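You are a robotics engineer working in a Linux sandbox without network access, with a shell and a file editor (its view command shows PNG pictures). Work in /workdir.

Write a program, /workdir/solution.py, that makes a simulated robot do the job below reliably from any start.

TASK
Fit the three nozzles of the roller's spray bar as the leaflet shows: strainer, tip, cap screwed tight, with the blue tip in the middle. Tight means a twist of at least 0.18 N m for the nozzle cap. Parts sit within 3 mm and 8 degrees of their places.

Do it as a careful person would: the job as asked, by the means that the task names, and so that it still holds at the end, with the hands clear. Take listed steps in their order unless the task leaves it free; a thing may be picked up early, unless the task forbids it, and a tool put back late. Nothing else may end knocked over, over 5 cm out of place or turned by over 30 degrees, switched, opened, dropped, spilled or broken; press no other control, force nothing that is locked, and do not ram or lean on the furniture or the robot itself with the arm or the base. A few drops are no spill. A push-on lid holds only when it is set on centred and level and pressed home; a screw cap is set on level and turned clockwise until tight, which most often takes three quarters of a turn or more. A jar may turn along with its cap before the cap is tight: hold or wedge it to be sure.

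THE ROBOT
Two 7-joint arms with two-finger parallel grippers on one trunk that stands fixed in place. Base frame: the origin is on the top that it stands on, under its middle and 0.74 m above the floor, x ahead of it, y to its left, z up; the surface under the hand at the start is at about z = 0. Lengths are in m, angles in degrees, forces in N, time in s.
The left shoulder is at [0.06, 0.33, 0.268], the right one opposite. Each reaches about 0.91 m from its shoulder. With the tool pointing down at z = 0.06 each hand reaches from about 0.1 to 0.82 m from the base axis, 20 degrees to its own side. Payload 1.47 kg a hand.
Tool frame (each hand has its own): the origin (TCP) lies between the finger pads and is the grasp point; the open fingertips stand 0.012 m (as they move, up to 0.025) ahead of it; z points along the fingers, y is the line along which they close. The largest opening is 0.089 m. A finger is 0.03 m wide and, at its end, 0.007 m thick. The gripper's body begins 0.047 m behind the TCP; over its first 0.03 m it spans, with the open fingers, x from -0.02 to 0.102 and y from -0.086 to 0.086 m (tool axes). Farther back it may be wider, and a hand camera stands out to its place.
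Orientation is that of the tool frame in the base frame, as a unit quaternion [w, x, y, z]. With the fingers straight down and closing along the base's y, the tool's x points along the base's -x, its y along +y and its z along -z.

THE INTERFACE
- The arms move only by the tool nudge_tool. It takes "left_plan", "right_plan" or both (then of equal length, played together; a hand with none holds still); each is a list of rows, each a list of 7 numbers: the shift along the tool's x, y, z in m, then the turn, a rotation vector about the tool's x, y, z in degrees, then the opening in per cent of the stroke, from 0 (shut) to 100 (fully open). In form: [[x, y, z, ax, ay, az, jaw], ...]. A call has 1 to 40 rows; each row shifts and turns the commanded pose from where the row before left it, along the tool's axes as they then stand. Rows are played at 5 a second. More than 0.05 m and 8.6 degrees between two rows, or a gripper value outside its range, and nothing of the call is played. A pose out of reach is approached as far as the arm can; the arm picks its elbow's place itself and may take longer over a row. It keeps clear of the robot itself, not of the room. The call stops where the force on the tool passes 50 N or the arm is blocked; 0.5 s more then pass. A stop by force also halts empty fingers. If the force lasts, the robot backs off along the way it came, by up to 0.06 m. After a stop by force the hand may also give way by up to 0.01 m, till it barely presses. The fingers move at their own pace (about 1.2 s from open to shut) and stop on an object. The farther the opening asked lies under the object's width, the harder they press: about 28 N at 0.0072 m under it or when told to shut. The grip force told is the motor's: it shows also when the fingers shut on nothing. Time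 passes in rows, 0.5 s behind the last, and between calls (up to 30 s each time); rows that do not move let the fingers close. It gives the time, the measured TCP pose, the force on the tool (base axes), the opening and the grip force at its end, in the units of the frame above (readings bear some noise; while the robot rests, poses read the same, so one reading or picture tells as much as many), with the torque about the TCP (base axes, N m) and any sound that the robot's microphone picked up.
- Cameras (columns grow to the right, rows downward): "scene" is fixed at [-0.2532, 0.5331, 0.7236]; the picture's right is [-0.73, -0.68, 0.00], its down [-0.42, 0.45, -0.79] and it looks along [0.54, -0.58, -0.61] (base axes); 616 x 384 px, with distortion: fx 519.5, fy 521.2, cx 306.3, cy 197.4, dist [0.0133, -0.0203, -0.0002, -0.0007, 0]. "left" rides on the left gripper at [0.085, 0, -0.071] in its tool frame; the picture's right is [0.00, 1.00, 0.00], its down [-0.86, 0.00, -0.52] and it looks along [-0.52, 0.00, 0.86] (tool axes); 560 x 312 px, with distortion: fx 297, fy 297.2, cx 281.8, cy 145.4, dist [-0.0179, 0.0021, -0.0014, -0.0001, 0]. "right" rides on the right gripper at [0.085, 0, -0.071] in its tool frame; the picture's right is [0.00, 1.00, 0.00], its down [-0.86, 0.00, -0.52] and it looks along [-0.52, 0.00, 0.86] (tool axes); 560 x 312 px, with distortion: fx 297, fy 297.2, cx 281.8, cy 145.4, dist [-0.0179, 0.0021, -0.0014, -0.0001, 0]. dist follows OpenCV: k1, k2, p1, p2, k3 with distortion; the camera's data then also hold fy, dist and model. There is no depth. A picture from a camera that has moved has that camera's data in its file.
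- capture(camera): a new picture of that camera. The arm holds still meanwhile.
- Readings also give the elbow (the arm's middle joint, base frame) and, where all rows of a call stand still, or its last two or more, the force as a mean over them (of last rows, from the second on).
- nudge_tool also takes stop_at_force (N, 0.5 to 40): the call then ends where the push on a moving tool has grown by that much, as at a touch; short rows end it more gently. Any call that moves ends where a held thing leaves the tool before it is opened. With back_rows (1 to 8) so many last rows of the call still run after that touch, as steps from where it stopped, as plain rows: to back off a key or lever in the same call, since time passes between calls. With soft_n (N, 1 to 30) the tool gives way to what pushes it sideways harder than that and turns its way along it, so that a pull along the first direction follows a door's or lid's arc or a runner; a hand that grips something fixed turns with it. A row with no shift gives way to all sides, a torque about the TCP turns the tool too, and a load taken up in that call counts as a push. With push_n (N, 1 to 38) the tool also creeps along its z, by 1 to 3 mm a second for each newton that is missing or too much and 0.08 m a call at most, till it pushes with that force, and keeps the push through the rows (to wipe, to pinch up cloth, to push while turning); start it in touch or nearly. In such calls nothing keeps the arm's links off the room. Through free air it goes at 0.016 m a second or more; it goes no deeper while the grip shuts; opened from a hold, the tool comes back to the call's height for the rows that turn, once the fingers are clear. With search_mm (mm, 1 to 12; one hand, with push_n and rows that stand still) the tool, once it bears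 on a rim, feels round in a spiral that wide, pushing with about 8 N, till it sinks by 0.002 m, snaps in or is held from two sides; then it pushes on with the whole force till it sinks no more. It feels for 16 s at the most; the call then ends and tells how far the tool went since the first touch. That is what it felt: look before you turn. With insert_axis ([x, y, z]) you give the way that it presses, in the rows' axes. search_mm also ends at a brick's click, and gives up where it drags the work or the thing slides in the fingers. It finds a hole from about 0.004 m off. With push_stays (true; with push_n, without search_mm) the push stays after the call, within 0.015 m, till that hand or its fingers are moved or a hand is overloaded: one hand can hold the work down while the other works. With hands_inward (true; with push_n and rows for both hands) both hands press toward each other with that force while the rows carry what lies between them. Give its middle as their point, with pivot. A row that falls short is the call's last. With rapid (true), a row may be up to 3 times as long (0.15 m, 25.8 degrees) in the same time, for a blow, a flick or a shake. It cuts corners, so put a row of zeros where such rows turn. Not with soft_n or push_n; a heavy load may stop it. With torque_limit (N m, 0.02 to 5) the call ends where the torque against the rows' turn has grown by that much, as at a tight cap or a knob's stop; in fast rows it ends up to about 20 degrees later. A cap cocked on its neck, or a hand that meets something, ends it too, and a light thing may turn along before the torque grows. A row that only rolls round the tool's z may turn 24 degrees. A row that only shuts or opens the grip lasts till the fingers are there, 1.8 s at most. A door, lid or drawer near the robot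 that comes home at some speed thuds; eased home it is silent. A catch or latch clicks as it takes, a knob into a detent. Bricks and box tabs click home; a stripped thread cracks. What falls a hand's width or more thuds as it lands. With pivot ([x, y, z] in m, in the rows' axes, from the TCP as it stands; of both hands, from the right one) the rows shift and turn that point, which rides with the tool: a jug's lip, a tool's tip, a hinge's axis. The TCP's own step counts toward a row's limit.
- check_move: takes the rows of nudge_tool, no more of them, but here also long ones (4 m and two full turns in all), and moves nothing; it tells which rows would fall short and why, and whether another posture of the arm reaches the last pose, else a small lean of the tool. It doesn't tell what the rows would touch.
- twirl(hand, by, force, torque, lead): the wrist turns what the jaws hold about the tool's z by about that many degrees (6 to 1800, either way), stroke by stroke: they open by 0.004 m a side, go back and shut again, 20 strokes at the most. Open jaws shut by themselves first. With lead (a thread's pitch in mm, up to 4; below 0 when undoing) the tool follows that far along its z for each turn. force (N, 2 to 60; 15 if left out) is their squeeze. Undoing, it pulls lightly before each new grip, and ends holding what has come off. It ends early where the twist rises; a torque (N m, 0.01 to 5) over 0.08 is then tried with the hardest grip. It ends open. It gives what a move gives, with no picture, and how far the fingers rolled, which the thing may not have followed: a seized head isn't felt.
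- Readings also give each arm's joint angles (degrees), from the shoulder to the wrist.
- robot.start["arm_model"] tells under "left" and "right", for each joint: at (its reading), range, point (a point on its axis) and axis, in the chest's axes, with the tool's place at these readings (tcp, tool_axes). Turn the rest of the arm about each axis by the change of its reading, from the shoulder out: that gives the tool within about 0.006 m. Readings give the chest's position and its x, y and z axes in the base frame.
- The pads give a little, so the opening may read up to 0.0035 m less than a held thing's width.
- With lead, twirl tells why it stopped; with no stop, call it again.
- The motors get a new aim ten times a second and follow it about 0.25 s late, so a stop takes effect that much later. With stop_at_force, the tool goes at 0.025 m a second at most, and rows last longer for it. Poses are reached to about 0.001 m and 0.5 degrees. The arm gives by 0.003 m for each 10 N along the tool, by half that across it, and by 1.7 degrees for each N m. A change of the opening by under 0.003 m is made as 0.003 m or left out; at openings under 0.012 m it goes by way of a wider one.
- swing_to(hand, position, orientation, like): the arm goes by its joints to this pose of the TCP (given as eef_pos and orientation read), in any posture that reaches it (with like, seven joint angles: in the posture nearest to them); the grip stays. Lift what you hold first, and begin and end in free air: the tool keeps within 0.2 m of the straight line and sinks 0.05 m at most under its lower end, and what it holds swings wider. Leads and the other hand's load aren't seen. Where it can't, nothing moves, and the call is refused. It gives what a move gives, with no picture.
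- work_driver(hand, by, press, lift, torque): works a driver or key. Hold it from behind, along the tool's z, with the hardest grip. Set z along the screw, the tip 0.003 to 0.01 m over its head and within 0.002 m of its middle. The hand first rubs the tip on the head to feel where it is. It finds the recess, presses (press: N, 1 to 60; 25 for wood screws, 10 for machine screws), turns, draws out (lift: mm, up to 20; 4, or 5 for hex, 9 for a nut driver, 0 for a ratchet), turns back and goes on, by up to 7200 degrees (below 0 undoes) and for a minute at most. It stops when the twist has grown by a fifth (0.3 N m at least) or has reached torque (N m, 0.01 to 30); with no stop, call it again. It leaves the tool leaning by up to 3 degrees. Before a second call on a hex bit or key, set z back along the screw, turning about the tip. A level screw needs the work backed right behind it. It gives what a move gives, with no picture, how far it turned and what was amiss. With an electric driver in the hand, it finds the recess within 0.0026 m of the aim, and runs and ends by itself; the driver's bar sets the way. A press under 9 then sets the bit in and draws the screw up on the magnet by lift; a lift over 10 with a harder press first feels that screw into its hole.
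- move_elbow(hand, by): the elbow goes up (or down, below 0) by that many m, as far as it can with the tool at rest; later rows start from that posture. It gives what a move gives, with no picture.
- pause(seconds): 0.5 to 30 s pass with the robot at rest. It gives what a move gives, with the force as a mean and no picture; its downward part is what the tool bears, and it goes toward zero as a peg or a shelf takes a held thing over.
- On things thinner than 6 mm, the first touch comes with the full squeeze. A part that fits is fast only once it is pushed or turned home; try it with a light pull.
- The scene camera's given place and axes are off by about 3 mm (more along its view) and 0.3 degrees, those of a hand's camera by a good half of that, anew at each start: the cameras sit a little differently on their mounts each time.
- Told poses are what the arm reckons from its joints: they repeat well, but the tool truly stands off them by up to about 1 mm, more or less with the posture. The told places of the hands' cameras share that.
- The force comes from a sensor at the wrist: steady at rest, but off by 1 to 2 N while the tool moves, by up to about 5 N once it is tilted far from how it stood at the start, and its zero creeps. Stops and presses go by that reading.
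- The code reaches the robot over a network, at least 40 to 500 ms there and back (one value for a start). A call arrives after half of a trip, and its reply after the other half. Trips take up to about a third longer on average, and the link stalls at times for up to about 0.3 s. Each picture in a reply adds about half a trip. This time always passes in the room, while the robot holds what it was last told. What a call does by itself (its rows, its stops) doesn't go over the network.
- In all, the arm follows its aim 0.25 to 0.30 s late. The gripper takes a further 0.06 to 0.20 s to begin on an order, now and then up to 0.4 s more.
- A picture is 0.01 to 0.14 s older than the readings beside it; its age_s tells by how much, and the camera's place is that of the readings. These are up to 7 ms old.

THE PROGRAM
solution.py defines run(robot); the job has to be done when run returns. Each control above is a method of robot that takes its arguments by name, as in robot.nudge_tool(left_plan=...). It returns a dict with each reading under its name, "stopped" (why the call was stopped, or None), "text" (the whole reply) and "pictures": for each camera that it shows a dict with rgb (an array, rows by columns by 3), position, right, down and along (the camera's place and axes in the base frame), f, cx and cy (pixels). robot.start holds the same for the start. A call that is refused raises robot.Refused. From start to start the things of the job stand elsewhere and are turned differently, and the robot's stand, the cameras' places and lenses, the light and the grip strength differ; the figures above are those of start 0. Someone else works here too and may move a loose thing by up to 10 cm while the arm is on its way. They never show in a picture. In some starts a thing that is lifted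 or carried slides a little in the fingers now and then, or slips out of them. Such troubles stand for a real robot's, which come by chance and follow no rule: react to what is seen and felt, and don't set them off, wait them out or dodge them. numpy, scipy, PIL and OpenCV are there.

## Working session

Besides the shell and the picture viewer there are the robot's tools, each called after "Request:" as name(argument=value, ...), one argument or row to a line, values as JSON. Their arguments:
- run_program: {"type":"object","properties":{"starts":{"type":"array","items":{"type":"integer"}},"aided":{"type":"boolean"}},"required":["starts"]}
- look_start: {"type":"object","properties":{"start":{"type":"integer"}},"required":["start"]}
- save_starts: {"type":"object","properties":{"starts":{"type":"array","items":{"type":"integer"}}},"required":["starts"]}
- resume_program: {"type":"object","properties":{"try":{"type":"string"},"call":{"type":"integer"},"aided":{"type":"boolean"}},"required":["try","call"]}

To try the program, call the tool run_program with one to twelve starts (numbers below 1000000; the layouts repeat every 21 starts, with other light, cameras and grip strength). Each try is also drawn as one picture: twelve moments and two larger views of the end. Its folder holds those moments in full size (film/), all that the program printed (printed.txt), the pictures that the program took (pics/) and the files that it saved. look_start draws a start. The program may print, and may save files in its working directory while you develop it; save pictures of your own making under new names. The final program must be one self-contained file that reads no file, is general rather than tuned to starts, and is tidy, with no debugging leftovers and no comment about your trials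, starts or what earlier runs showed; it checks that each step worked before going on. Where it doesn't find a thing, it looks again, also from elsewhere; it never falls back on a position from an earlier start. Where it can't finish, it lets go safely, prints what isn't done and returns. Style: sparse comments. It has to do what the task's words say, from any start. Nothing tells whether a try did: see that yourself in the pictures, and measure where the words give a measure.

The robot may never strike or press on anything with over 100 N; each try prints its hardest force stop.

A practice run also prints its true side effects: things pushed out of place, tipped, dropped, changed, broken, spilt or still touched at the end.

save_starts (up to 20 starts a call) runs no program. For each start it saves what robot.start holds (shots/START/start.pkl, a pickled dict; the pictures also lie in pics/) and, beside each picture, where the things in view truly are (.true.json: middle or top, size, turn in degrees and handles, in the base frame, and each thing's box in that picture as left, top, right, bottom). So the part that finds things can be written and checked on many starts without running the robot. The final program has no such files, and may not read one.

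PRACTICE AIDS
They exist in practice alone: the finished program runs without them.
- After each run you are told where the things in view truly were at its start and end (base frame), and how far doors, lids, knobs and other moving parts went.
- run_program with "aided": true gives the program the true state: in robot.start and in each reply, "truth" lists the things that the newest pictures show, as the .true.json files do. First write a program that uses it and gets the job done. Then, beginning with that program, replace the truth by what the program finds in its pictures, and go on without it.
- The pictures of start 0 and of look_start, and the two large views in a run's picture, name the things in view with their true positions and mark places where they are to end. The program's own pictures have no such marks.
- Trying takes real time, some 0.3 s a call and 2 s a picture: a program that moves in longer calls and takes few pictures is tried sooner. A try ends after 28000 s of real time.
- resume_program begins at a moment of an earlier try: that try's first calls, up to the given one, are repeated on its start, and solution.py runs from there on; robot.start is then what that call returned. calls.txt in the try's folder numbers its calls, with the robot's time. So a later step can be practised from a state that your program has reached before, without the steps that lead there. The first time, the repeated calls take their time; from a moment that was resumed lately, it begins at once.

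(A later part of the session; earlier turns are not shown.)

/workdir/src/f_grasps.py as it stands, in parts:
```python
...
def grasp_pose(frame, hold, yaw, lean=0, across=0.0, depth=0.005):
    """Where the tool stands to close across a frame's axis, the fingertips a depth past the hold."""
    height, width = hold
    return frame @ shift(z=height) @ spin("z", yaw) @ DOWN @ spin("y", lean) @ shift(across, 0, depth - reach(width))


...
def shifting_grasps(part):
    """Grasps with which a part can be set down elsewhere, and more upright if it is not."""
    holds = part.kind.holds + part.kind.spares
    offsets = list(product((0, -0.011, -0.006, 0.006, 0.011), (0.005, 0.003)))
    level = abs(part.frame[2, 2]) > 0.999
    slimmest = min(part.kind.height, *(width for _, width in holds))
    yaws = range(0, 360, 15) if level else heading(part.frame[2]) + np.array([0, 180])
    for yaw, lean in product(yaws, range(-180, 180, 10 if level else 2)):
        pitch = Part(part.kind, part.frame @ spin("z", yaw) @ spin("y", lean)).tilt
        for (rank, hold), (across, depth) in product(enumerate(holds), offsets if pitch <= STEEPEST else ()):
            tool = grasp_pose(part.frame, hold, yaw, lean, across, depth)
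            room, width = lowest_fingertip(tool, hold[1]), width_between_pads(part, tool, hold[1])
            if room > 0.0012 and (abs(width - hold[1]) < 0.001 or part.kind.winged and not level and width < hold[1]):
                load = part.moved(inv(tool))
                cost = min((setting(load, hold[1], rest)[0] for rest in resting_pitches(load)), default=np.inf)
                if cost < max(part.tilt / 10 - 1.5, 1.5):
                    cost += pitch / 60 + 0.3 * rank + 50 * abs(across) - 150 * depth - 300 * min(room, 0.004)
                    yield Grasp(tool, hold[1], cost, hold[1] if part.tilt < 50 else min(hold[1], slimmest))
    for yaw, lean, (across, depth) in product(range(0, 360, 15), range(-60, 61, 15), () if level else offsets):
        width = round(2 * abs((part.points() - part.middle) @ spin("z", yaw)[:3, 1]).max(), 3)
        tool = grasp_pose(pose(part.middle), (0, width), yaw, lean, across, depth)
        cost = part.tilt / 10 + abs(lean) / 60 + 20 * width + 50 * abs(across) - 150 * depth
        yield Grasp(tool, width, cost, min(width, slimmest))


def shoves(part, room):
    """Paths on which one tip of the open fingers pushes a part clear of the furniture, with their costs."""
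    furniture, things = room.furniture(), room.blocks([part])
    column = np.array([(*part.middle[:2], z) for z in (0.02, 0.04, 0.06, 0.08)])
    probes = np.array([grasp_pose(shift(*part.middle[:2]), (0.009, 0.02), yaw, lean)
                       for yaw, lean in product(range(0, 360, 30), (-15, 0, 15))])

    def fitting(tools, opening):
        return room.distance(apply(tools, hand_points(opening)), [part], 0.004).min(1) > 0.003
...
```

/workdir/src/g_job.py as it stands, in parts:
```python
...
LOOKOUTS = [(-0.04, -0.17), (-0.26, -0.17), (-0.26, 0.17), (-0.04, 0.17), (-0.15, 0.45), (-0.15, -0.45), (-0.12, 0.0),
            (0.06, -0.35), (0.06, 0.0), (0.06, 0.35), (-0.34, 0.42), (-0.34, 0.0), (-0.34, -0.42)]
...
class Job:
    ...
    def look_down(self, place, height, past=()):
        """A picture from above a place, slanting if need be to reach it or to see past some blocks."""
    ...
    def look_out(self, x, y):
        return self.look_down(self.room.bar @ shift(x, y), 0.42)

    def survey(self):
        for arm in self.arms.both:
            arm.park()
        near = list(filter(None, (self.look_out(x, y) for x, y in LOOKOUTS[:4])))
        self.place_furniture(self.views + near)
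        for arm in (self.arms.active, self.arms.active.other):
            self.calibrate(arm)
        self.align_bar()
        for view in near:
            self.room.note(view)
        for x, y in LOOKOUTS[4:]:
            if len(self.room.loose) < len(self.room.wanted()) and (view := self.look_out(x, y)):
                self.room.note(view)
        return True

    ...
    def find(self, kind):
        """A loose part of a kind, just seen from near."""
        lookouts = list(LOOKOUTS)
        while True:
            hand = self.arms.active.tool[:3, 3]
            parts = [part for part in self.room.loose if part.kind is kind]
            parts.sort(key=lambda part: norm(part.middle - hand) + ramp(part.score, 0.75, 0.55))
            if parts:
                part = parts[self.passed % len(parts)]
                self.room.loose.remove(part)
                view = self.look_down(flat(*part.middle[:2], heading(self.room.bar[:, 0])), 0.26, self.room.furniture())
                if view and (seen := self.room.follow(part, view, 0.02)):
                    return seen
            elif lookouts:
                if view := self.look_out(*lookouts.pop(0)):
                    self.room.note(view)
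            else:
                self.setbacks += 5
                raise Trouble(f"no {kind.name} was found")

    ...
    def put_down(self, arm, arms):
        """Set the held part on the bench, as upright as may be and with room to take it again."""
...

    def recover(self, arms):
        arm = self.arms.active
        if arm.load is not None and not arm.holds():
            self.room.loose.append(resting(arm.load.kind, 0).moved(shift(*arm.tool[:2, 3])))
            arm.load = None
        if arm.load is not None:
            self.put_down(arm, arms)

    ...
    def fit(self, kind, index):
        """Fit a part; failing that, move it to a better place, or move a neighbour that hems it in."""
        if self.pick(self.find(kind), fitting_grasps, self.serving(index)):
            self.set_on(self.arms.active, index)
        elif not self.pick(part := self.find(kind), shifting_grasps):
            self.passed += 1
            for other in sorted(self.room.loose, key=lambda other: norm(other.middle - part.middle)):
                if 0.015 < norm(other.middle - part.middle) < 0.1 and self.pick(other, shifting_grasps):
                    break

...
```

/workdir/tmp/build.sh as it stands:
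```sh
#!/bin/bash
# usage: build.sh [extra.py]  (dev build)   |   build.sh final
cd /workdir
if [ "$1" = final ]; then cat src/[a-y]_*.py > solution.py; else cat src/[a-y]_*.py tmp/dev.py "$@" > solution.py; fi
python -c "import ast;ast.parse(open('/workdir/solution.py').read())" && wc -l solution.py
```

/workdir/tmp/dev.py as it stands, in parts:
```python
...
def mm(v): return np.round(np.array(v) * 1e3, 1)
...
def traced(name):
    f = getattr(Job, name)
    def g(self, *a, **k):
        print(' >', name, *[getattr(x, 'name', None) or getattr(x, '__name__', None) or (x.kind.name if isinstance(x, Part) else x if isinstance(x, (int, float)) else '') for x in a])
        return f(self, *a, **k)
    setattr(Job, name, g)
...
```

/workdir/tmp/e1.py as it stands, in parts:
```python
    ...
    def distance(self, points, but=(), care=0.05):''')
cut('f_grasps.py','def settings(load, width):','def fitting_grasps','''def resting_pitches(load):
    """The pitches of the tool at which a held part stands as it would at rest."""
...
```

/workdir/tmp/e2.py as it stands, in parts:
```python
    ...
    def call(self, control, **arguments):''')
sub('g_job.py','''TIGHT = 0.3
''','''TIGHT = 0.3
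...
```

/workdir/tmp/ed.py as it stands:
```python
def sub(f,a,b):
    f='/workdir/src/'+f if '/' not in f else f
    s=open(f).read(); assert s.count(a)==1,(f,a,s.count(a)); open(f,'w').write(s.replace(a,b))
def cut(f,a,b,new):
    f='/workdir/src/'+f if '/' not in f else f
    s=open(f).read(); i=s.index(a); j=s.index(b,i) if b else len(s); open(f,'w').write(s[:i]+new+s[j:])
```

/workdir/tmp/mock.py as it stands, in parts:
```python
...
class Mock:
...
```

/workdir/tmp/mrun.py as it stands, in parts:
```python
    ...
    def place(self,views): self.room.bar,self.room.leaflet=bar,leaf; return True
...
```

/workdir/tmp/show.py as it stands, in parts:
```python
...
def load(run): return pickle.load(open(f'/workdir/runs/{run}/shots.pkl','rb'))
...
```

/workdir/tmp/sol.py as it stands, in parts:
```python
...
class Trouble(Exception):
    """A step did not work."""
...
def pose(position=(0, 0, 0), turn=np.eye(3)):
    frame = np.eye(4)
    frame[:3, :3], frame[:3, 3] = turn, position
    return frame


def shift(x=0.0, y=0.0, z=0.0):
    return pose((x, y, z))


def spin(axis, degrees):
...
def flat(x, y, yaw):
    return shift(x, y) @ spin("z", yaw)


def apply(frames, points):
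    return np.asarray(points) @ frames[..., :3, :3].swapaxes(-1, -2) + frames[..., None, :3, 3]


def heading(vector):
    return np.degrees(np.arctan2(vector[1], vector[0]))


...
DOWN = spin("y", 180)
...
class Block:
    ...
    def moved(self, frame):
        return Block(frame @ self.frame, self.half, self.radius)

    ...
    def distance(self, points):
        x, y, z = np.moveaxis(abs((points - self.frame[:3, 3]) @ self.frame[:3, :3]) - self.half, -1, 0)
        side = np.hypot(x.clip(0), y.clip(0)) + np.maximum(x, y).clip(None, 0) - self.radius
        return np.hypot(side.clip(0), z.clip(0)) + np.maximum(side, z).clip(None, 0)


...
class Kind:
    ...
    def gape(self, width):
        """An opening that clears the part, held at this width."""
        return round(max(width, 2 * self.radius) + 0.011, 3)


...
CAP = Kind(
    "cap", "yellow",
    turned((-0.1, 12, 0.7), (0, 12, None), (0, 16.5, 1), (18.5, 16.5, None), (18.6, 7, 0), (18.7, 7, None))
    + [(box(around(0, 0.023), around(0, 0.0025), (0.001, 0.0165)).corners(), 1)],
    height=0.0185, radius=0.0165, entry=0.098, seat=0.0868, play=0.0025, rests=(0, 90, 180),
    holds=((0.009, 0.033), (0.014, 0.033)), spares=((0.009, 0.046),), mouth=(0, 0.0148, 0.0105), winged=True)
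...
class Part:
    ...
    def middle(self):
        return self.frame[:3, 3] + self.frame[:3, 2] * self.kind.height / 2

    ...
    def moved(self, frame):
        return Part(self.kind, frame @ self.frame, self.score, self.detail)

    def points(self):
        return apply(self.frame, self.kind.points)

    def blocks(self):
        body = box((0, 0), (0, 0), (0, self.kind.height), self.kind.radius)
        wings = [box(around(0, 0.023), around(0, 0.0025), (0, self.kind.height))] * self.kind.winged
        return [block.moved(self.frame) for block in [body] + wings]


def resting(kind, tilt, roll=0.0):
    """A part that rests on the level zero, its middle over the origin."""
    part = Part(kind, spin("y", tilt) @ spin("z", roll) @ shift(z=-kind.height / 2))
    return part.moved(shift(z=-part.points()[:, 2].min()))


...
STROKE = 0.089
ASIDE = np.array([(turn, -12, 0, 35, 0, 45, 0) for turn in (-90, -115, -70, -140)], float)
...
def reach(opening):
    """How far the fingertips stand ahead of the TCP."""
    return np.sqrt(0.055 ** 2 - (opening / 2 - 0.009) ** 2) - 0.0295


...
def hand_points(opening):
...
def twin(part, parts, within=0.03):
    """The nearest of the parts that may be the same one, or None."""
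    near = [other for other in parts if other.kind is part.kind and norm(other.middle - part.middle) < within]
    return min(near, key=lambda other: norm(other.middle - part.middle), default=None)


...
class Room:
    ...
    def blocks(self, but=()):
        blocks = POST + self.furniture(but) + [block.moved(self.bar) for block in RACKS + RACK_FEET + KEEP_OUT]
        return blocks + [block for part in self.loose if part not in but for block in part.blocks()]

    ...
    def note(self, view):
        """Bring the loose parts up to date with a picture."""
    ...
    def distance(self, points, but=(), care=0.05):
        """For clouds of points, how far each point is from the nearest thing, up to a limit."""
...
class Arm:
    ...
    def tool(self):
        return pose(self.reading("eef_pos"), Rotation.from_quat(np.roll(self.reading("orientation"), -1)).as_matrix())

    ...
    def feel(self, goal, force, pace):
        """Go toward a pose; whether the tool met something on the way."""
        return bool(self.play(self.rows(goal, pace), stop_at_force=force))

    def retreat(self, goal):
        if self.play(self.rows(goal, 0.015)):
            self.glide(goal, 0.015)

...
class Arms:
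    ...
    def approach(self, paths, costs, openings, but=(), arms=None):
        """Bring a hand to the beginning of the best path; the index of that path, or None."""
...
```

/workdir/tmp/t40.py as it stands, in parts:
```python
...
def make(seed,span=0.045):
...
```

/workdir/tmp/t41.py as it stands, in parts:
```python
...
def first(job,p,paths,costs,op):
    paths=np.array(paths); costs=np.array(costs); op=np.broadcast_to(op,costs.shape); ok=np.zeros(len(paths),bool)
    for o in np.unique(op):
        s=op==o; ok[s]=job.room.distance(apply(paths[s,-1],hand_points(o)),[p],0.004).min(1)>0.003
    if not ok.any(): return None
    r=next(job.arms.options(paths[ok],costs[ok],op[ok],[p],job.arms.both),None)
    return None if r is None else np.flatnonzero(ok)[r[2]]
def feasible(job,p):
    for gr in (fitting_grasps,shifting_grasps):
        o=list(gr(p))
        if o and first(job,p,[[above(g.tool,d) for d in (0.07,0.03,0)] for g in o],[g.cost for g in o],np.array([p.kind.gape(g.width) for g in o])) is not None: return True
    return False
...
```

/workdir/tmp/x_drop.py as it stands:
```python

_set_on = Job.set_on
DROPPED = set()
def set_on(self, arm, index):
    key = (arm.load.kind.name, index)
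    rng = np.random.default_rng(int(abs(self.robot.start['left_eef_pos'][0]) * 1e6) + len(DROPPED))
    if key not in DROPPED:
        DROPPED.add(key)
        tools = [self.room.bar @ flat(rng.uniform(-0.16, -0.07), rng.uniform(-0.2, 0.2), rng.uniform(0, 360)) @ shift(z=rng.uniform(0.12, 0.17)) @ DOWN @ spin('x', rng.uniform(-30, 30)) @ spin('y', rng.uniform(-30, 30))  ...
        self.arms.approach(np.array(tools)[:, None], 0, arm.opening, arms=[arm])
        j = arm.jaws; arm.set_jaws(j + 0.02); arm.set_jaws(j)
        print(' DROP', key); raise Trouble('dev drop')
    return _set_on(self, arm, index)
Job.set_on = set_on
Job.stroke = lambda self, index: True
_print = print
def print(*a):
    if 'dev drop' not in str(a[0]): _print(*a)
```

```bash
cd /workdir/tmp && python - <<'E'
from ed import *
cut('f_grasps.py','def shoves(',None,'''def shoving_path(part, course, length, skew, lean, side, aside):
    """Poses in which the lower tip of the open, leaning fingers slips in behind a part and pushes it along."""
    along = spin("z", course)[:3, 0]
    cosine, sine = spin("z", skew)[:2, 0]
    behind = ((part.middle - part.points()) @ along).max() + 0.0155 * abs(sine) + 0.004
    tip = flat(*part.middle[:2], course) @ shift(-behind, aside * cosine) @ spin("z", skew)
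    tip = shift(z=0.0025 + 0.007 * np.sin(np.radians(lean))) @ tip @ spin("y", -lean)
    start = tip @ shift(STROKE / 2, 0, reach(STROKE)) @ spin("z", side) @ DOWN
    pushes = [pose(share * (length + 0.004) * along) @ start for share in (0, 0.5, 1)]
    return [start @ shift(z=-0.07), start @ shift(z=-0.03), *pushes]


def shoves(part, room):
    """Paths that push a part clear of the furniture, with their costs."""
    furniture, things = room.furniture(), room.blocks([part])
    column = np.array([(*part.middle[:2], z) for z in (0.02, 0.04, 0.06, 0.08)])
    probes = np.array([grasp_pose(shift(*part.middle[:2]), (0.009, 0.02), yaw, lean)
                       for yaw, lean in product(range(0, 360, 30), (-15, 0, 15))])
    ways = list(product(range(-90, 91, 30), (20, 35, 45, 54), (-90, 90), (0, -0.009, 0.009)))

    def free(tools, opening):
        return room.distance(apply(tools, hand_points(opening)), [part], 0.004).min(1) > 0.003

    def freedom(step):
        space = np.min([block.distance(column + step) for block in furniture], axis=0).clip(None, 0.04).mean()
        return 100 * space + 4 * np.sqrt(free(pose(step) @ probes, part.kind.gape(0)).mean())

    before = freedom(np.zeros(3))
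    for course, length in product(range(0, 360, 15), (0.012, 0.024, 0.036, 0.048, 0.06, 0.075)):
        step = length * spin("z", course)[:3, 0]
        trail = np.vstack([part.points() + step / 2, part.points() + step])
        if min(block.distance(trail).min() for block in things) > 0 and (gain := freedom(step) - before) > 0.2:
            paths = np.array([shoving_path(part, course, length, *way) for way in ways])
            for index in np.flatnonzero(free(paths[:, -1], STROKE)):
                skew, _, _, aside = ways[index]
                yield paths[index], abs(skew) / 120 + 30 * abs(aside) + 5 * length - gain
''')
sub('g_job.py','''    def survey(self):''','''    def look_near(self, place):
        return self.look_down(flat(*place[:2], heading(self.room.bar[:, 0])), 0.26, self.room.furniture())

    def search(self):
        """Pictures of the whole bench, also from the side under the pipe."""
        yield from (self.look_out(x, y) for x, y in LOOKOUTS[:4])
        yield from (self.look_near(place) for place in apply(self.room.bar, [(0, -0.08, 0), (0, 0.08, 0)]))
        yield from (self.look_out(x, y) for x, y in LOOKOUTS[4:])

    def survey(self):''')
sub('g_job.py','        lookouts = list(LOOKOUTS)\n','        views = filter(None, self.search())\n')
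sub('g_job.py','''                view = self.look_down(flat(*part.middle[:2], heading(self.room.bar[:, 0])), 0.26, self.room.furniture())
''','''                view = self.look_near(part.middle)
''')
sub('g_job.py','''            elif lookouts:
                if view := self.look_out(*lookouts.pop(0)):
                    self.room.note(view)
''','''            elif view := next(views, None):
                self.room.note(view)
''')
sub('g_job.py','''    def recover(self, arms):''','''    def shove(self, part):
        """Push a part to where it can be gripped more freely; whether there was a way."""
        options = list(shoves(part, self.room))
        costs = [cost + 0.3 * self.chance.random() for _, cost in options]
        choice = self.arms.approach([path for path, _ in options], costs, STROKE, [part])
        if choice is None:
            return False
        arm, (entry, _, start, _, end) = self.arms.active, options[choice][0]
        try:
            if arm.feel(start, 4, 0.003):
                raise Trouble(f"the finger met something behind the {part.kind.name}")
            arm.feel(end, 4, 0.003)
            part.frame = pose(arm.tool[:3, 3] - start[:3, 3]) @ part.frame
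            arm.retreat(start)
        finally:
            arm.retreat(entry)
        return True

    def recover(self, arms):''')
sub('g_job.py','''        """Fit a part; failing that, move it to a better place, or move a neighbour that hems it in."""''','''        """Fit a part; failing that, carry or push it to a better place, or move a neighbour that hems it in."""''')
sub('g_job.py','''            self.passed += 1
            for other''','''            self.passed += 1
            if self.shove(twin(part, self.room.loose) or part):
                return
            for other''')
E
cat > x_under.py <<'E'

# test hook: parts are put under the pipe and forgotten
_set_on = Job.set_on
HIDDEN = set()
def set_on(self, arm, index):
    kind = arm.load.kind
    rng = np.random.default_rng(int(abs(self.robot.start['left_eef_pos'][0]) * 1e6) + len(HIDDEN))
    if index == 2 and kind not in HIDDEN:
        HIDDEN.add(kind)
        for _ in range(40):
            target = np.array([rng.uniform(-0.02, 0.006), rng.uniform(-0.1, 0.1), 0]); course = rng.uniform(-50, 50)
            spot = target - 0.05 * spin('z', course)[:3, 0]
            part = resting(kind, 0).moved(self.room.bar @ shift(*spot))
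            if min(b.distance(part.points()).min() for b in self.room.blocks()) < 0.012: continue
            paths = np.array([shoving_path(part, course + heading(self.room.bar[:, 0]), 0.05, sk, le, si, 0) for sk in (-60, -30, 0, 30, 60) for le in (20, 35, 45, 54) for si in (-90, 90)])
            load, arm.load = arm.load, None
            ok = next(self.arms.options(paths, np.zeros(len(paths)), np.full(len(paths), STROKE), [], self.arms.both), None)
            arm.load = load
            if ok is None: continue
            self.free_spots = lambda *a: [(0, apply(self.room.bar, [spot])[0])]
            try: self.put_down(arm, [arm])
            except Trouble: continue
            finally: del self.free_spots
            part = self.room.loose.pop()
            c = self.arms.approach(paths, 0, STROKE)
            if c is not None:
                a = self.arms.active
                a.feel(paths[c][2], 4, 0.003); a.feel(paths[c][-1], 4, 0.003); a.retreat(paths[c][2]); a.retreat(paths[c][0])
            print(' HIDE', kind.name, mm(target), c); raise Trouble('dev drop')
    return _set_on(self, arm, index)
Job.set_on = set_on
Job.stroke = lambda self, index: True
traced('shove')
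_print = print
def print(*a):
    if 'dev drop' not in str(a[0]): _print(*a)
E
./build.sh tmp/x_under.py; cat story.py
```

```text
1727 solution.py
import re,sys
run=sys.argv[1]; a=int(sys.argv[2]) if len(sys.argv)>2 else 0; b=int(sys.argv[3]) if len(sys.argv)>3 else 9999
L=open(f'/workdir/runs/{run}/log.txt').read().split('\n'); pic=0; mode='?'; out=''; seen={}; 
for i,l in enumerate(L):
    m=re.match(r'\s+pic (\d+) ',l)
    if m: pic=int(m.group(1))
    m=re.match(r'\s+\+ pic (\d+) (.*?) \[(.*?)\] tilt (\d+) yaw (\S+) sc (\S+)(?: \| err\(tool\) \[(.*?)\] tilt (\d+))?',l)
    if m and int(m.group(1))>=pic-1: seen.setdefault(m.group(2),[]).append(m)
    if not a<=pic<=b: continue
    m=re.match(r' > take (\w+) (.*?) *$',l)
    if m:
        c=re.search(r'\[(.*?)\]',L[i+1].split('nudge')[-1]); p=[float(x) for x in c.group(1).split()] if c else [0,0,0]
        ms=[x for x in seen.get(m.group(2),[]) if int(x.group(1))>=pic-1]
        s=''
        if ms:
            x=min(ms[::-1],key=lambda x:(-int(x.group(1)),sum((float(u)-v)**2 for u,v in zip(x.group(3).split()[:2],p))))
            e=x.group(7) and sum(float(u)**2 for u in x.group(7).split())**.5
            s='%s t%s/%s e%.0f sc%s'%([round(float(u)) for u in x.group(3).split()[:2]],x.group(4),x.group(8),e or 0,x.group(6))
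        w=[re.search(r' w (\S+)',k).group(1) for k in L[i+1:i+4] if ' nudge 1 ' in k][:1]
        out+='\n@%d %s %s %s %s w%s'%(pic,m.group(1)[0].upper(),m.group(2),mode,s,*(w or ['?']))
    if l.startswith(' > pick'): mode='fit' if 'fitting' in l else 'shift'
    if l.startswith(' > put_down'): out+=' put'
    if l.startswith(' > set_on'): out+=' set'
    if l.startswith(' > stroke'): out+=' s'
    if l.startswith(' > inspect'): out+=' INSP'
    if l.startswith(' DROP'): out+=' DROP'
    if 'left the tool' in l and l.startswith('   c'): out+=' SLIP'
    if l.startswith(('Setback','Trying','Not done','All three')): out+=' !'+l.replace('Trying again: ','').replace('Setback: ','').replace('the ','')[:44]
print(out)
```

Request:
run_program(
  starts=[0,8,15],
  aided=true,
)

```text
start 0: the program ran to its end; ended at 136 s after 76 calls; force stops 0; side effects: spray strainer is still touched; picture: runs/050_start0/film.png
truly, at the start (base frame, m): nozzle strainer middle [0.256, 0.1, 0.016], turned -150.0 degrees; red spray tip middle [0.071, -0.175, 0.011], turned -18.0 degrees; nozzle strainer middle [0.222, -0.09, 0.016], turned -124.0 degrees; blue spray tip middle [0.231, 0.029, 0.011], turned 2.0 degrees; nozzle strainer middle [0.099, 0.126, 0.016], turned -104.0 degrees; red spray tip middle [0.378, -0.306, 0.011], turned -60.0 degrees; nozzle cap middle [0.383, 0.049, 0.009], turned -75.0 degrees; nozzle cap middle [0.289, -0.013, 0.009], turned 100.0 degrees; nozzle cap middle [0.158, -0.085, 0.009], turned 57.0 degrees; spray bar leaflet middle [0.551, 0.056, 0.133], turned -93.0 degrees; hose clips box middle [0.665, 0.47, 0.045], turned -84.0 degrees
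truly, at the end (base frame, m): nozzle strainer middle [0.255, 0.101, 0.086], turned -149.0 degrees; red spray tip middle [0.071, -0.175, 0.011], turned -18.0 degrees; nozzle strainer middle [0.222, -0.09, 0.016], turned -124.0 degrees; blue spray tip middle [0.231, 0.029, 0.011], turned 2.0 degrees; nozzle strainer middle [0.099, 0.126, 0.016], turned -104.0 degrees; red spray tip middle [0.378, -0.306, 0.011], turned -60.0 degrees; nozzle cap middle [0.383, 0.049, 0.009], turned -75.0 degrees; nozzle cap middle [0.289, -0.013, 0.009], turned 100.0 degrees; nozzle cap middle [0.158, -0.085, 0.009], turned 57.0 degrees; spray bar leaflet middle [0.551, 0.056, 0.133], turned -93.0 degrees
ce, index, goal)
    ~~~~~~~~~~~~^^^^^^^^^^^^^^^^^^^^^^^^^^^^^^^
  File "solution.py", line 1571, in persist
    if step(*arguments):
       ~~~~^^^^^^^^^^^^
  File "solution.py", line 1561, in advance
    self.fit(STEPS[self.stage(index)][index], index)
    ~~~~~~~~^^^^^^^^^^^^^^^^^^^^^^^^^^^^^^^^^^^^^^^^
  File "solution.py", line 1445, in fit
    self.set_on(self.arms.active, index)
    ~~~~~~~~~~~^^^^^^^^^^^^^^^^^^^^^^^^^
  File "solution.py", line 1698, in set_on
    rng = np.random.default_rng(int(abs(self.robot.start['left_eef_pos'][0]) * 1e6) + len(HIDDEN))
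                                        ^^^^^^^^^^
AttributeError: 'Job' object has no attribute 'robot'. Did you mean: 'room'?

start 8: the program ran to its end; ended at 149 s after 76 calls; force stops 0; side effects: spray strainer is still touched; picture: runs/050_start8/film.png
truly, at the start (base frame, m): nozzle strainer middle [0.175, 0.195, 0.016], turned 111.0 degrees; red spray tip middle [0.215, -0.135, 0.015], turned -90.0 degrees; nozzle strainer middle [0.278, 0.31, 0.016], turned 26.0 degrees; blue spray tip middle [0.252, -0.051, 0.009], turned -100.0 degrees; nozzle strainer middle [0.294, 0.165, 0.016], turned -169.0 degrees; red spray tip middle [0.159, -0.216, 0.011], turned 27.0 degrees; nozzle cap middle [0.291, 0.374, 0.009], turned -95.0 degrees; nozzle cap middle [0.313, -0.157, 0.009], turned -153.0 degrees; spray bar leaflet middle [0.545, 0.115, 0.133], turned -97.0 degrees; hose clips box middle [0.665, 0.57, 0.045], turned -84.0 degrees
truly, at the end (base frame, m): nozzle strainer middle [0.175, 0.195, 0.016], turned 111.0 degrees; red spray tip middle [0.215, -0.135, 0.015], turned -90.0 degrees; nozzle strainer middle [0.278, 0.31, 0.016], turned 26.0 degrees; blue spray tip middle [0.252, -0.051, 0.009], turned -100.0 degrees; nozzle strainer middle [0.294, 0.165, 0.085], turned -169.0 degrees; red spray tip middle [0.159, -0.216, 0.011], turned 27.0 degrees; nozzle cap middle [0.145, -0.027, 0.009], turned 104.0 degrees; nozzle cap middle [0.291, 0.374, 0.009], turned -95.0 degrees; nozzle cap middle [0.313, -0.157, 0.009], turned -153.0 degrees; spray bar leaflet middle [0.545, 0.115, 0.133], turned -97.0 degrees
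ce, index, goal)
    ~~~~~~~~~~~~^^^^^^^^^^^^^^^^^^^^^^^^^^^^^^^
  File "solution.py", line 1571, in persist
    if step(*arguments):
       ~~~~^^^^^^^^^^^^
  File "solution.py", line 1561, in advance
    self.fit(STEPS[self.stage(index)][index], index)
    ~~~~~~~~^^^^^^^^^^^^^^^^^^^^^^^^^^^^^^^^^^^^^^^^
  File "solution.py", line 1445, in fit
    self.set_on(self.arms.active, index)
    ~~~~~~~~~~~^^^^^^^^^^^^^^^^^^^^^^^^^
  File "solution.py", line 1698, in set_on
    rng = np.random.default_rng(int(abs(self.robot.start['left_eef_pos'][0]) * 1e6) + len(HIDDEN))
                                        ^^^^^^^^^^
AttributeError: 'Job' object has no attribute 'robot'. Did you mean: 'room'?

start 15: the program ran to its end; ended at 139 s after 76 calls; force stops 0; side effects: spray strainer is still touched; picture: runs/050_start15/film.png
truly, at the start (base frame, m): nozzle strainer middle [0.115, 0.178, 0.016], turned 88.0 degrees; red spray tip middle [0.172, -0.281, 0.009], turned 73.0 degrees; nozzle strainer middle [0.2, 0.102, 0.02], turned 21.0 degrees; blue spray tip middle [0.206, -0.104, 0.011], turned -133.0 degrees; nozzle strainer middle [0.15, 0.015, 0.016], turned 95.0 degrees; red spray tip middle [0.318, -0.425, 0.011], turned -91.0 degrees; nozzle cap middle [0.273, 0.007, 0.009], turned 134.0 degrees; nozzle cap middle [0.274, 0.218, 0.009], turned -145.0 degrees; nozzle cap middle [0.097, 0.081, 0.009], turned 119.0 degrees; spray bar leaflet middle [0.562, -0.085, 0.133], turned -107.0 degrees
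truly, at the end (base frame, m): nozzle strainer middle [0.115, 0.178, 0.016], turned 88.0 degrees; red spray tip middle [0.172, -0.281, 0.009], turned 73.0 degrees; nozzle strainer middle [0.201, 0.102, 0.09], turned 21.0 degrees; blue spray tip middle [0.206, -0.104, 0.011], turned -133.0 degrees; nozzle strainer middle [0.15, 0.015, 0.016], turned 95.0 degrees; red spray tip middle [0.318, -0.425, 0.011], turned -91.0 degrees; nozzle cap middle [0.273, 0.007, 0.009], turned 134.0 degrees; nozzle cap middle [0.097, 0.081, 0.009], turned 119.0 degrees; spray bar leaflet middle [0.562, -0.085, 0.133], turned -107.0 degrees
ce, index, goal)
    ~~~~~~~~~~~~^^^^^^^^^^^^^^^^^^^^^^^^^^^^^^^
  File "solution.py", line 1571, in persist
    if step(*arguments):
       ~~~~^^^^^^^^^^^^
  File "solution.py", line 1561, in advance
    self.fit(STEPS[self.stage(index)][index], index)
    ~~~~~~~~^^^^^^^^^^^^^^^^^^^^^^^^^^^^^^^^^^^^^^^^
  File "solution.py", line 1445, in fit
    self.set_on(self.arms.active, index)
    ~~~~~~~~~~~^^^^^^^^^^^^^^^^^^^^^^^^^
  File "solution.py", line 1698, in set_on
    rng = np.random.default_rng(int(abs(self.robot.start['left_eef_pos'][0]) * 1e6) + len(HIDDEN))
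                                        ^^^^^^^^^^
AttributeError: 'Job' object has no attribute 'robot'. Did you mean: 'room'?
```

```bash
cd /workdir/tmp && sed -i 's/self.robot.start/arm.robot.start/' x_under.py x_drop.py && ./build.sh tmp/x_under.py && python - <<'E'
s=open('story.py').read()
s=s.replace("    if l.startswith(' DROP')","    if l.startswith(' HIDE'): out+=' '+l\n    if l.startswith(' > shove'): out+='\\n@%d SHOVE'%pic\n    if l.startswith(' DROP')")
open('story.py','w').write(s)
E
```

```text
1727 solution.py
```

Request:
run_program(
  starts=[0,8,15],
  aided=true,
)

```text
start 0: the program ran to its end; ended at 1467 s after 637 calls; force stops 0; side effects: none; picture: runs/051_start0/film.png
truly, at the start (base frame, m): nozzle strainer middle [0.256, 0.1, 0.016], turned -150.0 degrees; red spray tip middle [0.071, -0.175, 0.011], turned -18.0 degrees; nozzle strainer middle [0.222, -0.09, 0.016], turned -124.0 degrees; blue spray tip middle [0.231, 0.029, 0.011], turned 2.0 degrees; nozzle strainer middle [0.099, 0.126, 0.016], turned -104.0 degrees; red spray tip middle [0.378, -0.306, 0.011], turned -60.0 degrees; nozzle cap middle [0.383, 0.049, 0.009], turned -75.0 degrees; nozzle cap middle [0.289, -0.013, 0.009], turned 100.0 degrees; nozzle cap middle [0.158, -0.085, 0.009], turned 57.0 degrees; spray bar leaflet middle [0.551, 0.056, 0.133], turned -93.0 degrees; hose clips box middle [0.665, 0.47, 0.045], turned -84.0 degrees
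truly, at the end (base frame, m): red spray tip middle [0.33, -0.115, 0.1], turned 3.0 degrees; blue spray tip middle [0.33, 0.0, 0.1], turned 18.0 degrees; red spray tip middle [0.33, 0.115, 0.1], turned 59.0 degrees; nozzle cap middle [0.33, 0.0, 0.096], turned -60.0 degrees; nozzle cap middle [0.33, -0.115, 0.096], turned 127.0 degrees; nozzle cap middle [0.33, 0.115, 0.096], turned -155.0 degrees
Setback: the fingers met something beside the red tip. @56
Setback: the red tip was not gripped as meant. @59
Setback: the cap slid in the fingers. @88
Not done: the cap of nozzle 1 is not tight; the cap of nozzle 2 is not tight; the cap of nozzle 3 is not tight. @108

start 8: the program ran to its end; ended at 1261 s after 582 calls; force stops 0; side effects: none; picture: runs/051_start8/film.png
truly, at the start (base frame, m): nozzle strainer middle [0.175, 0.195, 0.016], turned 111.0 degrees; red spray tip middle [0.215, -0.135, 0.015], turned -90.0 degrees; nozzle strainer middle [0.278, 0.31, 0.016], turned 26.0 degrees; blue spray tip middle [0.252, -0.051, 0.009], turned -100.0 degrees; nozzle strainer middle [0.294, 0.165, 0.016], turned -169.0 degrees; red spray tip middle [0.159, -0.216, 0.011], turned 27.0 degrees; nozzle cap middle [0.291, 0.374, 0.009], turned -95.0 degrees; nozzle cap middle [0.313, -0.157, 0.009], turned -153.0 degrees; spray bar leaflet middle [0.545, 0.115, 0.133], turned -97.0 degrees; hose clips box middle [0.665, 0.57, 0.045], turned -84.0 degrees
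truly, at the end (base frame, m): red spray tip middle [0.33, -0.016, 0.1], turned -72.0 degrees; nozzle strainer middle [0.33, 0.215, 0.08], turned 90.0 degrees; blue spray tip middle [0.33, 0.099, 0.1], turned 154.0 degrees; red spray tip middle [0.33, 0.215, 0.1], turned 86.0 degrees; nozzle cap middle [0.33, -0.015, 0.096], turned 60.0 degrees; nozzle cap middle [0.33, 0.215, 0.096], turned 164.0 degrees; nozzle cap middle [0.33, 0.1, 0.096], turned -93.0 degrees
Setback: the fingers met something beside the blue tip. @51
Not done: the cap of nozzle 1 is not tight; the cap of nozzle 2 is not tight; the cap of nozzle 3 is not tight. @99

start 15: the program ran to its end; ended at 1841 s after 675 calls; force stops 0; side effects: none; picture: runs/051_start15/film.png
truly, at the start (base frame, m): nozzle strainer middle [0.115, 0.178, 0.016], turned 88.0 degrees; red spray tip middle [0.172, -0.281, 0.009], turned 73.0 degrees; nozzle strainer middle [0.2, 0.102, 0.02], turned 21.0 degrees; blue spray tip middle [0.206, -0.104, 0.011], turned -133.0 degrees; nozzle strainer middle [0.15, 0.015, 0.016], turned 95.0 degrees; red spray tip middle [0.318, -0.425, 0.011], turned -91.0 degrees; nozzle cap middle [0.273, 0.007, 0.009], turned 134.0 degrees; nozzle cap middle [0.274, 0.218, 0.009], turned -145.0 degrees; nozzle cap middle [0.097, 0.081, 0.009], turned 119.0 degrees; spray bar leaflet middle [0.562, -0.085, 0.133], turned -107.0 degrees
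truly, at the end (base frame, m): red spray tip middle [0.33, -0.165, 0.1], turned -102.0 degrees; blue spray tip middle [0.33, -0.05, 0.1], turned -117.0 degrees; red spray tip middle [0.331, 0.064, 0.1], turned -24.0 degrees; nozzle cap middle [0.33, -0.165, 0.096], turned 165.0 degrees; nozzle cap middle [0.304, -0.079, 0.009], turned 121.0 degrees; nozzle cap middle [0.33, -0.05, 0.096], turned 120.0 degrees
Setback: the cap slid in the fingers. @90
Not done: the cap of nozzle 1 is not tight; the cap of nozzle 2 is not tight; nozzle 3 lacks its cap. @131
```

```bash
cd /workdir/tmp && for s in 0 8 15; do echo == $s; python story.py 051_start$s; done; grep -n -A14 '> shove' ../runs/051_start15/log.txt | cut -c1-170 | head -70
```

```text
== 0

@17 L strainer fit [254, 100] t0/0 e2 sc0.81 w20.9 set
@21 L strainer fit [221, -90] t0/0 e1 sc0.81 w20.9 set
@25 R strainer fit [97, 126] t0/0 e2 sc0.83 w20.9 put  HIDE strainer [ -2.1 -86.8   0. ] 28
@30 R strainer shift [312, -69] t0/0 e1 sc0.82 w20.9 put
@33 R strainer fit [239, -79] t0/0 e1 sc0.80 w20.5 set
@37 L red tip fit [70, -174] t0/0 e1 sc0.91 w12.8 set
@41 L blue tip fit [230, 30] t0/0 e1 sc0.92 w12.8 set
@45 L red tip fit [377, -307] t0/0 e1 sc0.92 w12.8 put  HIDE red tip [ -4.7 -49.8   0. ] 21
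@49 SHOVE
@51 SHOVE
@55 L red tip shift  w? !fingers met something beside red tip.
@58 L red tip shift [354, -46] t42/42 e1 sc0.92 w0.0 !red tip was not gripped as meant.
@60 SHOVE
@62 SHOVE
@64 SHOVE
@66 SHOVE
@70 L red tip shift  w19.1 put
@74 L red tip fit [265, -55] t42/42 e1 sc0.83 w12.8 set
@79 L cap shift [302, 65] t0/0 e2 sc0.88 w46.0 put
@82 L cap fit [258, 61] t0/0 e1 sc0.90 w32.8 set
@86 L cap fit [383, 50] t0/0 e1 sc0.86 w32.8 set !cap slid in fingers. put INSP
@92 L cap fit [259, 63] t0/0 e1 sc0.90 w32.8 set
@96 L cap fit [158, -85] t0/0 e1 sc0.91 w32.8 put put  HIDE cap [ -4.5 -68.8   0. ] 29
@102 L cap shift  w32.8 put
@105 L cap fit [258, -58] t0/0 e2 sc0.91 w32.8 set !Not done: cap of nozzle 1 is not tight; cap 
== 8

@17 R strainer fit [293, 165] t0/0 e1 sc0.83 w20.4 set
@21 R strainer fit [174, 195] t0/0 e1 sc0.82 w20.9 set
@25 R strainer fit [277, 310] t0/0 e1 sc0.81 w20.9 put  HIDE strainer [-18.5   1.8   0. ] 37
@29 L strainer fit [280, 120] t0/0 e1 sc0.87 w20.9 set
@33 L red tip fit [214, -135] t0/0 e1 sc0.90 w12.7 set
@39 L blue tip shift [252, -51] t110/110 e1 sc0.94 w20.9 put
@44 L blue tip shift [239, 101] t110/111 e0 sc0.97 w20.9 put
@50 R blue tip shift [236, 225] t42/42 e1 sc0.89 w? !fingers met something beside blue tip.
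@59 L blue tip shift [237, 237] t42/42 e1 sc0.86 w12.7 put
@62 L blue tip fit [240, 120] t0/0 e1 sc0.95 w12.7 set
@67 L red tip shift [159, -216] t0/0 e1 sc0.95 w12.7 put
@70 L red tip fit [241, 100] t0/0 e1 sc0.93 w12.7 put  HIDE red tip [ -5.7 -47.7   0. ] 12
@75 R red tip shift [308, 43] t0/0 e1 sc0.94 w12.7 put
@78 R red tip fit [240, 120] t0/0 e1 sc0.94 w12.7 set
@82 R cap fit [145, -27] t0/0 e1 sc0.92 w32.9 set
@86 R cap fit [312, -158] t0/0 e2 sc0.91 w32.9 set
@92 L cap fit [290, 374] t0/0 e1 sc0.89 w32.9 put  HIDE cap [-16.4  16.8   0. ] 37
@96 R cap fit [290, 136] t0/0 e1 sc0.90 w32.9 set !Not done: cap of nozzle 1 is not tight; cap 
== 15

@17 L strainer fit [200, 102] t0/0 e1 sc0.85 w20.8 set
@21 L strainer fit [150, 15] t0/0 e1 sc0.85 w20.5 set
@25 R strainer fit [115, 179] t0/0 e1 sc0.88 w20.8 put  HIDE strainer [ -3.3 -83.9   0. ] 29
@31 L strainer shift  w20.8 put
@34 L strainer fit [260, -70] t0/0 e1 sc0.85 w20.5 set
@40 L red tip shift [171, -282] t110/110 e1 sc0.93 w20.8 put
@45 L red tip shift [261, -70] t110/110 e0 sc0.96 w20.5 put
@52 L red tip shift [226, 82] t42/42 e1 sc0.91 w12.7 put
@55 L red tip fit [261, -70] t0/0 e1 sc0.87 w12.7 set
@59 L blue tip fit [206, -104] t0/0 e1 sc0.93 w12.7 set
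@63 R red tip fit [320, -425] t0/0 e2 sc0.92 w12.7 put  HIDE red tip [-12.4 -70.1   0. ] 22
@67 SHOVE
@74 SHOVE
@77 L red tip shift [355, -124] t0/0 e1 sc0.82 w12.7 put
@80 L red tip fit [239, -110] t0/0 e1 sc0.94 w12.7 set
@84 L cap fit [272, 7] t0/0 e1 sc0.87 w32.7 set
@88 R cap fit [97, 82] t0/0 e1 sc0.89 w32.7 set !cap slid in fingers. put INSP
@94 R cap fit [240, -105] t0/0 e1 sc0.93 w32.7 set
@98 R cap fit [275, 219] t0/0 e1 sc0.90 w32.7 put  HIDE cap [-13.  -15.2   0. ] 4
@102 SHOVE
@104 SHOVE
@106 SHOVE
@108 SHOVE
@110 SHOVE
@112 SHOVE
@114 SHOVE
@116 SHOVE
@118 SHOVE
@120 SHOVE
@122 SHOVE
@124 SHOVE
@126 SHOVE
@128 SHOVE
@130 SHOVE !Not done: cap of nozzle 1 is not tight; cap 
469: > shove red tip
470-   c368 805.5 r swing  [ 253.5 -107.3   92.9] yaw 74.9 q [ 83  -8   0 162 -66  61  61] w 88.8 F [-0.5 -0.1 -1.6] Mz 0.03  
471-   c369 811.0 r nudge 24 4 [ 307.8 -121.8   52. ] yaw 75.0 q [ 75   2  -6 160 -84  54  69] w 88.8 F [-0.4 -0.2 -1.6] Mz 0.05  
472-   c370 815.4 r nudge 18 4 [ 358.8 -109.9   51. ] yaw 75.0 q [ 70   7 -10 154 -91  50  67] w 88.8 F [-0.4 -0.2 -1.6] Mz 0.03  
473-   c371 816.9 r nudge 4 [ 307.8 -122.3   52.1] yaw 75.1 q [ 74   2  -6 161 -84  53  68] w 88.8 F [-0.4 -0.1 -1.6] Mz 0.02  
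474-   c372 818.6 r nudge 5 [ 253.1 -107.7   92.2] yaw 75.2 q [ 80  -8   2 162 -66  61  61] w 88.8 F [-0.5 -0.2 -1.7] Mz 0.04  
475- > find red tip
476-   c373 819.9 r swing  [ 253.5 -107.4  152.1] yaw 75.3 q [ 84 -22   0 163 -59  68  48] w 88.8 F [-0.3  0.1 -1.7] Mz 0.0  
477-   c374 822.0 r swing  [ 310.2 -107.8  148.9] yaw -0.4 q [ 57 -32  -3 168 -63  37 105] w 88.8 F [-0.5 -0.1 -1. ] Mz 0.01  
478-   pic 68 look_from call 376
479-     loose 3 of 4
480-   c377 826.0 r swing  [ 210.9 -219.6  306.9] yaw -0.3 q [103 -83  -1 162 -41 107  92] w 88.8 F [ 0.1  0.  -1.5] Mz -0.01  
481-   pic 69 look_from call 379
482-     loose 3 of 4
483-   c380 829.1 r swing  [ 210.8 -218.9  367. ] yaw -0.4 q [104 -76  -1 150 -42 111  90] w 88.8 F [-0.3  0.  -1.5] Mz -0.01  
--
508: > shove red tip
509-   c400 882.5 r swing  [ 407.6 -122.8  288.8] yaw 179.6 q [  19   16    3   89   14  111 -157] w 88.8 F [ 0.4 -0.1  0.4] Mz -0.01  
510-   c401 885.8 r swing  [ 528.7 -611.9  632.8] yaw 49.9 q [-30   2  -4  62   7  78 -79] w 88.8 F [ 0.  -0.1 -1.2] Mz 0.0  
511-   c402 889.0 r swing  [  59.6 -583.4 1074. ] yaw 90.1 q [-88 -12  -1  36  -2  44   1] w 88.8 F [ 0.1  0.  -0.5] Mz 0.01  
512-   c403 891.7 l swing  [371.2 716.4 875. ] yaw 34.2 q [-46  -6  -1  57 -19  50  10] w 88.8 F [ 1.   1.5 -2.1] Mz 0.01  
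513-   c404 894.2 l swing  [658.3 454.4 608.7] yaw -1.3 q [-24   0  21  81 -36  52  21] w 88.8 F [-0.2  1.8 -0.3] Mz -0.21  
514-   c405 897.2 l swing  [595.7  61.  352.1] yaw -44.3 q [ 34   5   5 104 -54  56  31] w 88.8 F [-0.2  1.3  0.6] Mz -0.15  
515-   c406 899.7 l swing  [ 291.1 -112.   153.2] yaw -90.0 q [ 79  11   2 128 -70  59  40] w 88.8 F [-0.2  1.2  1.5] Mz -0.16  
516-   c407 901.6 l swing  [ 290.3 -111.7   92.4] yaw -90.0 q [ 79  19   2 128 -76  56  49] w 88.8 F [0.1 1.6 1.8] Mz -0.19  
517-   c408 907.2 l nudge 24 4 [ 345.8 -111.1   51.5] yaw -90.0 q [ 74  27  -2 124 -84  50  53] w 88.8 F [-0.1  1.2  1.5] Mz -0.16  
518-   c409 909.1 l nudge 6 4 [ 361.1 -119.6   51.7] yaw -90.0 q [ 73  28  -2 121 -84  50  51] w 88.8 F [0.  1.2 1.4] Mz -0.16  
519-   c410 910.3 l nudge 2 [ 346.  -112.2   51.1] yaw -90.0 q [ 74  27  -1 124 -84  50  53] w 88.8 F [0.  1.3 1.6] Mz -0.16  
520-   c411 912.2 l nudge 5 [ 289.9 -111.3   92.7] yaw -90.0 q [ 78  19   3 128 -76  57  49] w 88.8 F [0.2 1.2 1.4] Mz -0.16  
521- > find red tip
522-   c412 913.7 l swing  [ 290.2 -111.   232.8] yaw -90.1 q [ 76   2   6 126 -64  63  29] w 88.8 F [0.1 1.6 1.4] Mz -0.2  
--
766: > shove cap
767- > find cap
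768-   c588 1320.7 r swing  [246.9 -77.6 148.7] yaw 0.0 q [ 70 -31   3 166 -54  46 112] w 88.8 F [-0.2  0.3 -0.9] Mz -0.03  
769-   pic 103 look_from call 590
770-     + pic 103 cap [304.4 -77.7   9.3] tilt 0 yaw 121 sc 0.89 | err(tool) [ 0.5 -1.3 -0. ] tilt 0 yaw 121.0 det 1174
771-     loose 1 of 1
772- > pick cap fitting_grasps 
773- > find cap
774-   c591 1325.0 r swing  [246.9 -77.6 148.7] yaw 0.0 q [ 70 -31   3 166 -54  46 112] w 88.8 F [ 0.   0.1 -1.2] Mz -0.01  
775-   pic 104 look_from call 593
776-     + pic 104 cap [304.4 -77.7   9.3] tilt 0 yaw 121 sc 0.89 | err(tool) [ 0.5 -1.3 -0. ] tilt 0 yaw 121.0 det 1174
777-     loose 1 of 1
778- > pick cap shifting_grasps
779: > shove cap
780- > find cap
781-   c594 1356.9 r swing  [246.9 -77.6 148.7] yaw 0.0 q [ 70 -31   3 166 -54  46 112] w 88.8 F [-0.2  0.2 -1.3] Mz -0.02  
782-   pic 105 look_from call 596
783-     + pic 105 cap [304.4 -77.7   9.3] tilt 0 yaw 121 sc 0.89 | err(tool) [ 0.5 -1.3 -0. ] tilt 0 yaw 121.0 det 1174
784-     loose 1 of 1
785- > pick cap fitting_grasps 
786- > find cap
787-   c597 1361.3 r swing  [246.9 -77.6 148.7] yaw 0.0 q [ 70 -31   3 166 -54  46 112] w 88.8 F [-0.1  0.1 -1.2] Mz -0.02  
788-   pic 106 look_from call 599
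789-     + pic 106 cap [304.4 -77.7   9.3] tilt 0 yaw 121 sc 0.89 | err(tool) [ 0.5 -1.3 -0.1] tilt 0 yaw 121.0 det 1174
790-     loose 1 of 1
791- > pick cap shifting_grasps
792: > shove cap
793- > find cap
794-   c600 1393.7 r swing  [246.9 -77.6 148.7] yaw 0.0 q [ 70 -31   3 166 -54  46 112] w 88.8 F [-0.1  0.2 -1. ] Mz -0.03  
795-   pic 107 look_from call 602
796-     + pic 107 cap [304.4 -77.7   9.3] tilt 0 yaw 121 sc 0.89 | err(tool) [ 0.5 -1.3 -0. ] tilt 0 yaw 121.0 det 1174
797-     loose 1 of 1
798- > pick cap fitting_grasps 
799- > find cap
800-   c603 1398.4 r swing  [246.9 -77.6 148.7] yaw 0.0 q [ 70 -31   3 166 -54  46 112] w 88.8 F [-0.2  0.1 -1.1] Mz -0.01  
801-   pic 108 look_from call 605
802-     + pic 108 cap [304.4 -77.7   9.3] tilt 0 yaw 121 sc 0.89 | err(tool) [ 0.5 -1.3 -0. ] tilt 0 yaw 121.0 det 1174
803-     loose 1 of 1
```

```bash
cd /workdir/tmp && python - <<'E'
from ed import *
sub('f_grasps.py','range(-60, 61, 15), () if level else offsets):','range(-60, 61, 15), offsets):')
E
cat > t43.py <<'E'
from t41 import *
from view import load, part
c=load('051_start15')[105]
job=Job(Mock(15)); room=job.room; room.bar,room.leaflet=c['bar'],c['leaflet']; room.fitted=[[part(t) for t in f] for f in c['fitted']]
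for a in job.arms.both: a.rest=ASIDE[0]
p=resting(CAP,0).moved(flat(0.3044,-0.0777,121)); room.loose=[p]
print(feasible(job,p))
S=list(shoves(p,room)); print(len(S))
for path,cost in sorted(S,key=lambda s:s[1])[:8]: print(round(cost,2),((path[-1]-path[2])[:2,3]*1e3).round(),path[2][:3,2].round(2))
print(first(job,p,*zip(*S),STROKE))
E
python t43.py
cat > t44.py <<'E'
from t41 import *
def one(seed):
    job,p,n=make(seed); return p.kind.name,round(p.tilt),feasible(job,p)
if __name__=='__main__':
    N=[r[1] for r in pickle.load(open('under.pkl','rb')) if r[0]=='NONE' and r[4]==0]
    import collections; print(collections.Counter(mp.Pool(2).map(one,N,1)))
E
OMP_NUM_THREADS=1 python t44.py
```

```text
True
379
-5.33 [-79.   0.] [-0.34  0.   -0.94]
-5.33 [-79.   0.] [-0.34 -0.   -0.94]
-5.14 [-68. -40.] [-0.17 -0.3  -0.94]
-5.12 [-68. -40.] [-0.3  -0.17 -0.94]
-5.12 [-68. -40.] [-0.3  -0.17 -0.94]
-5.08 [-76.  20.] [-0.24  0.24 -0.94]
-5.08 [-76.  20.] [-0.24  0.24 -0.94]
-5.06 [-79.   0.] [-0.34  0.   -0.94]
None
Counter({('cap', 0, False): 47, ('red tip', 0, False): 5, ('cap', 0, True): 4, ('red tip', 0, True): 1})
```

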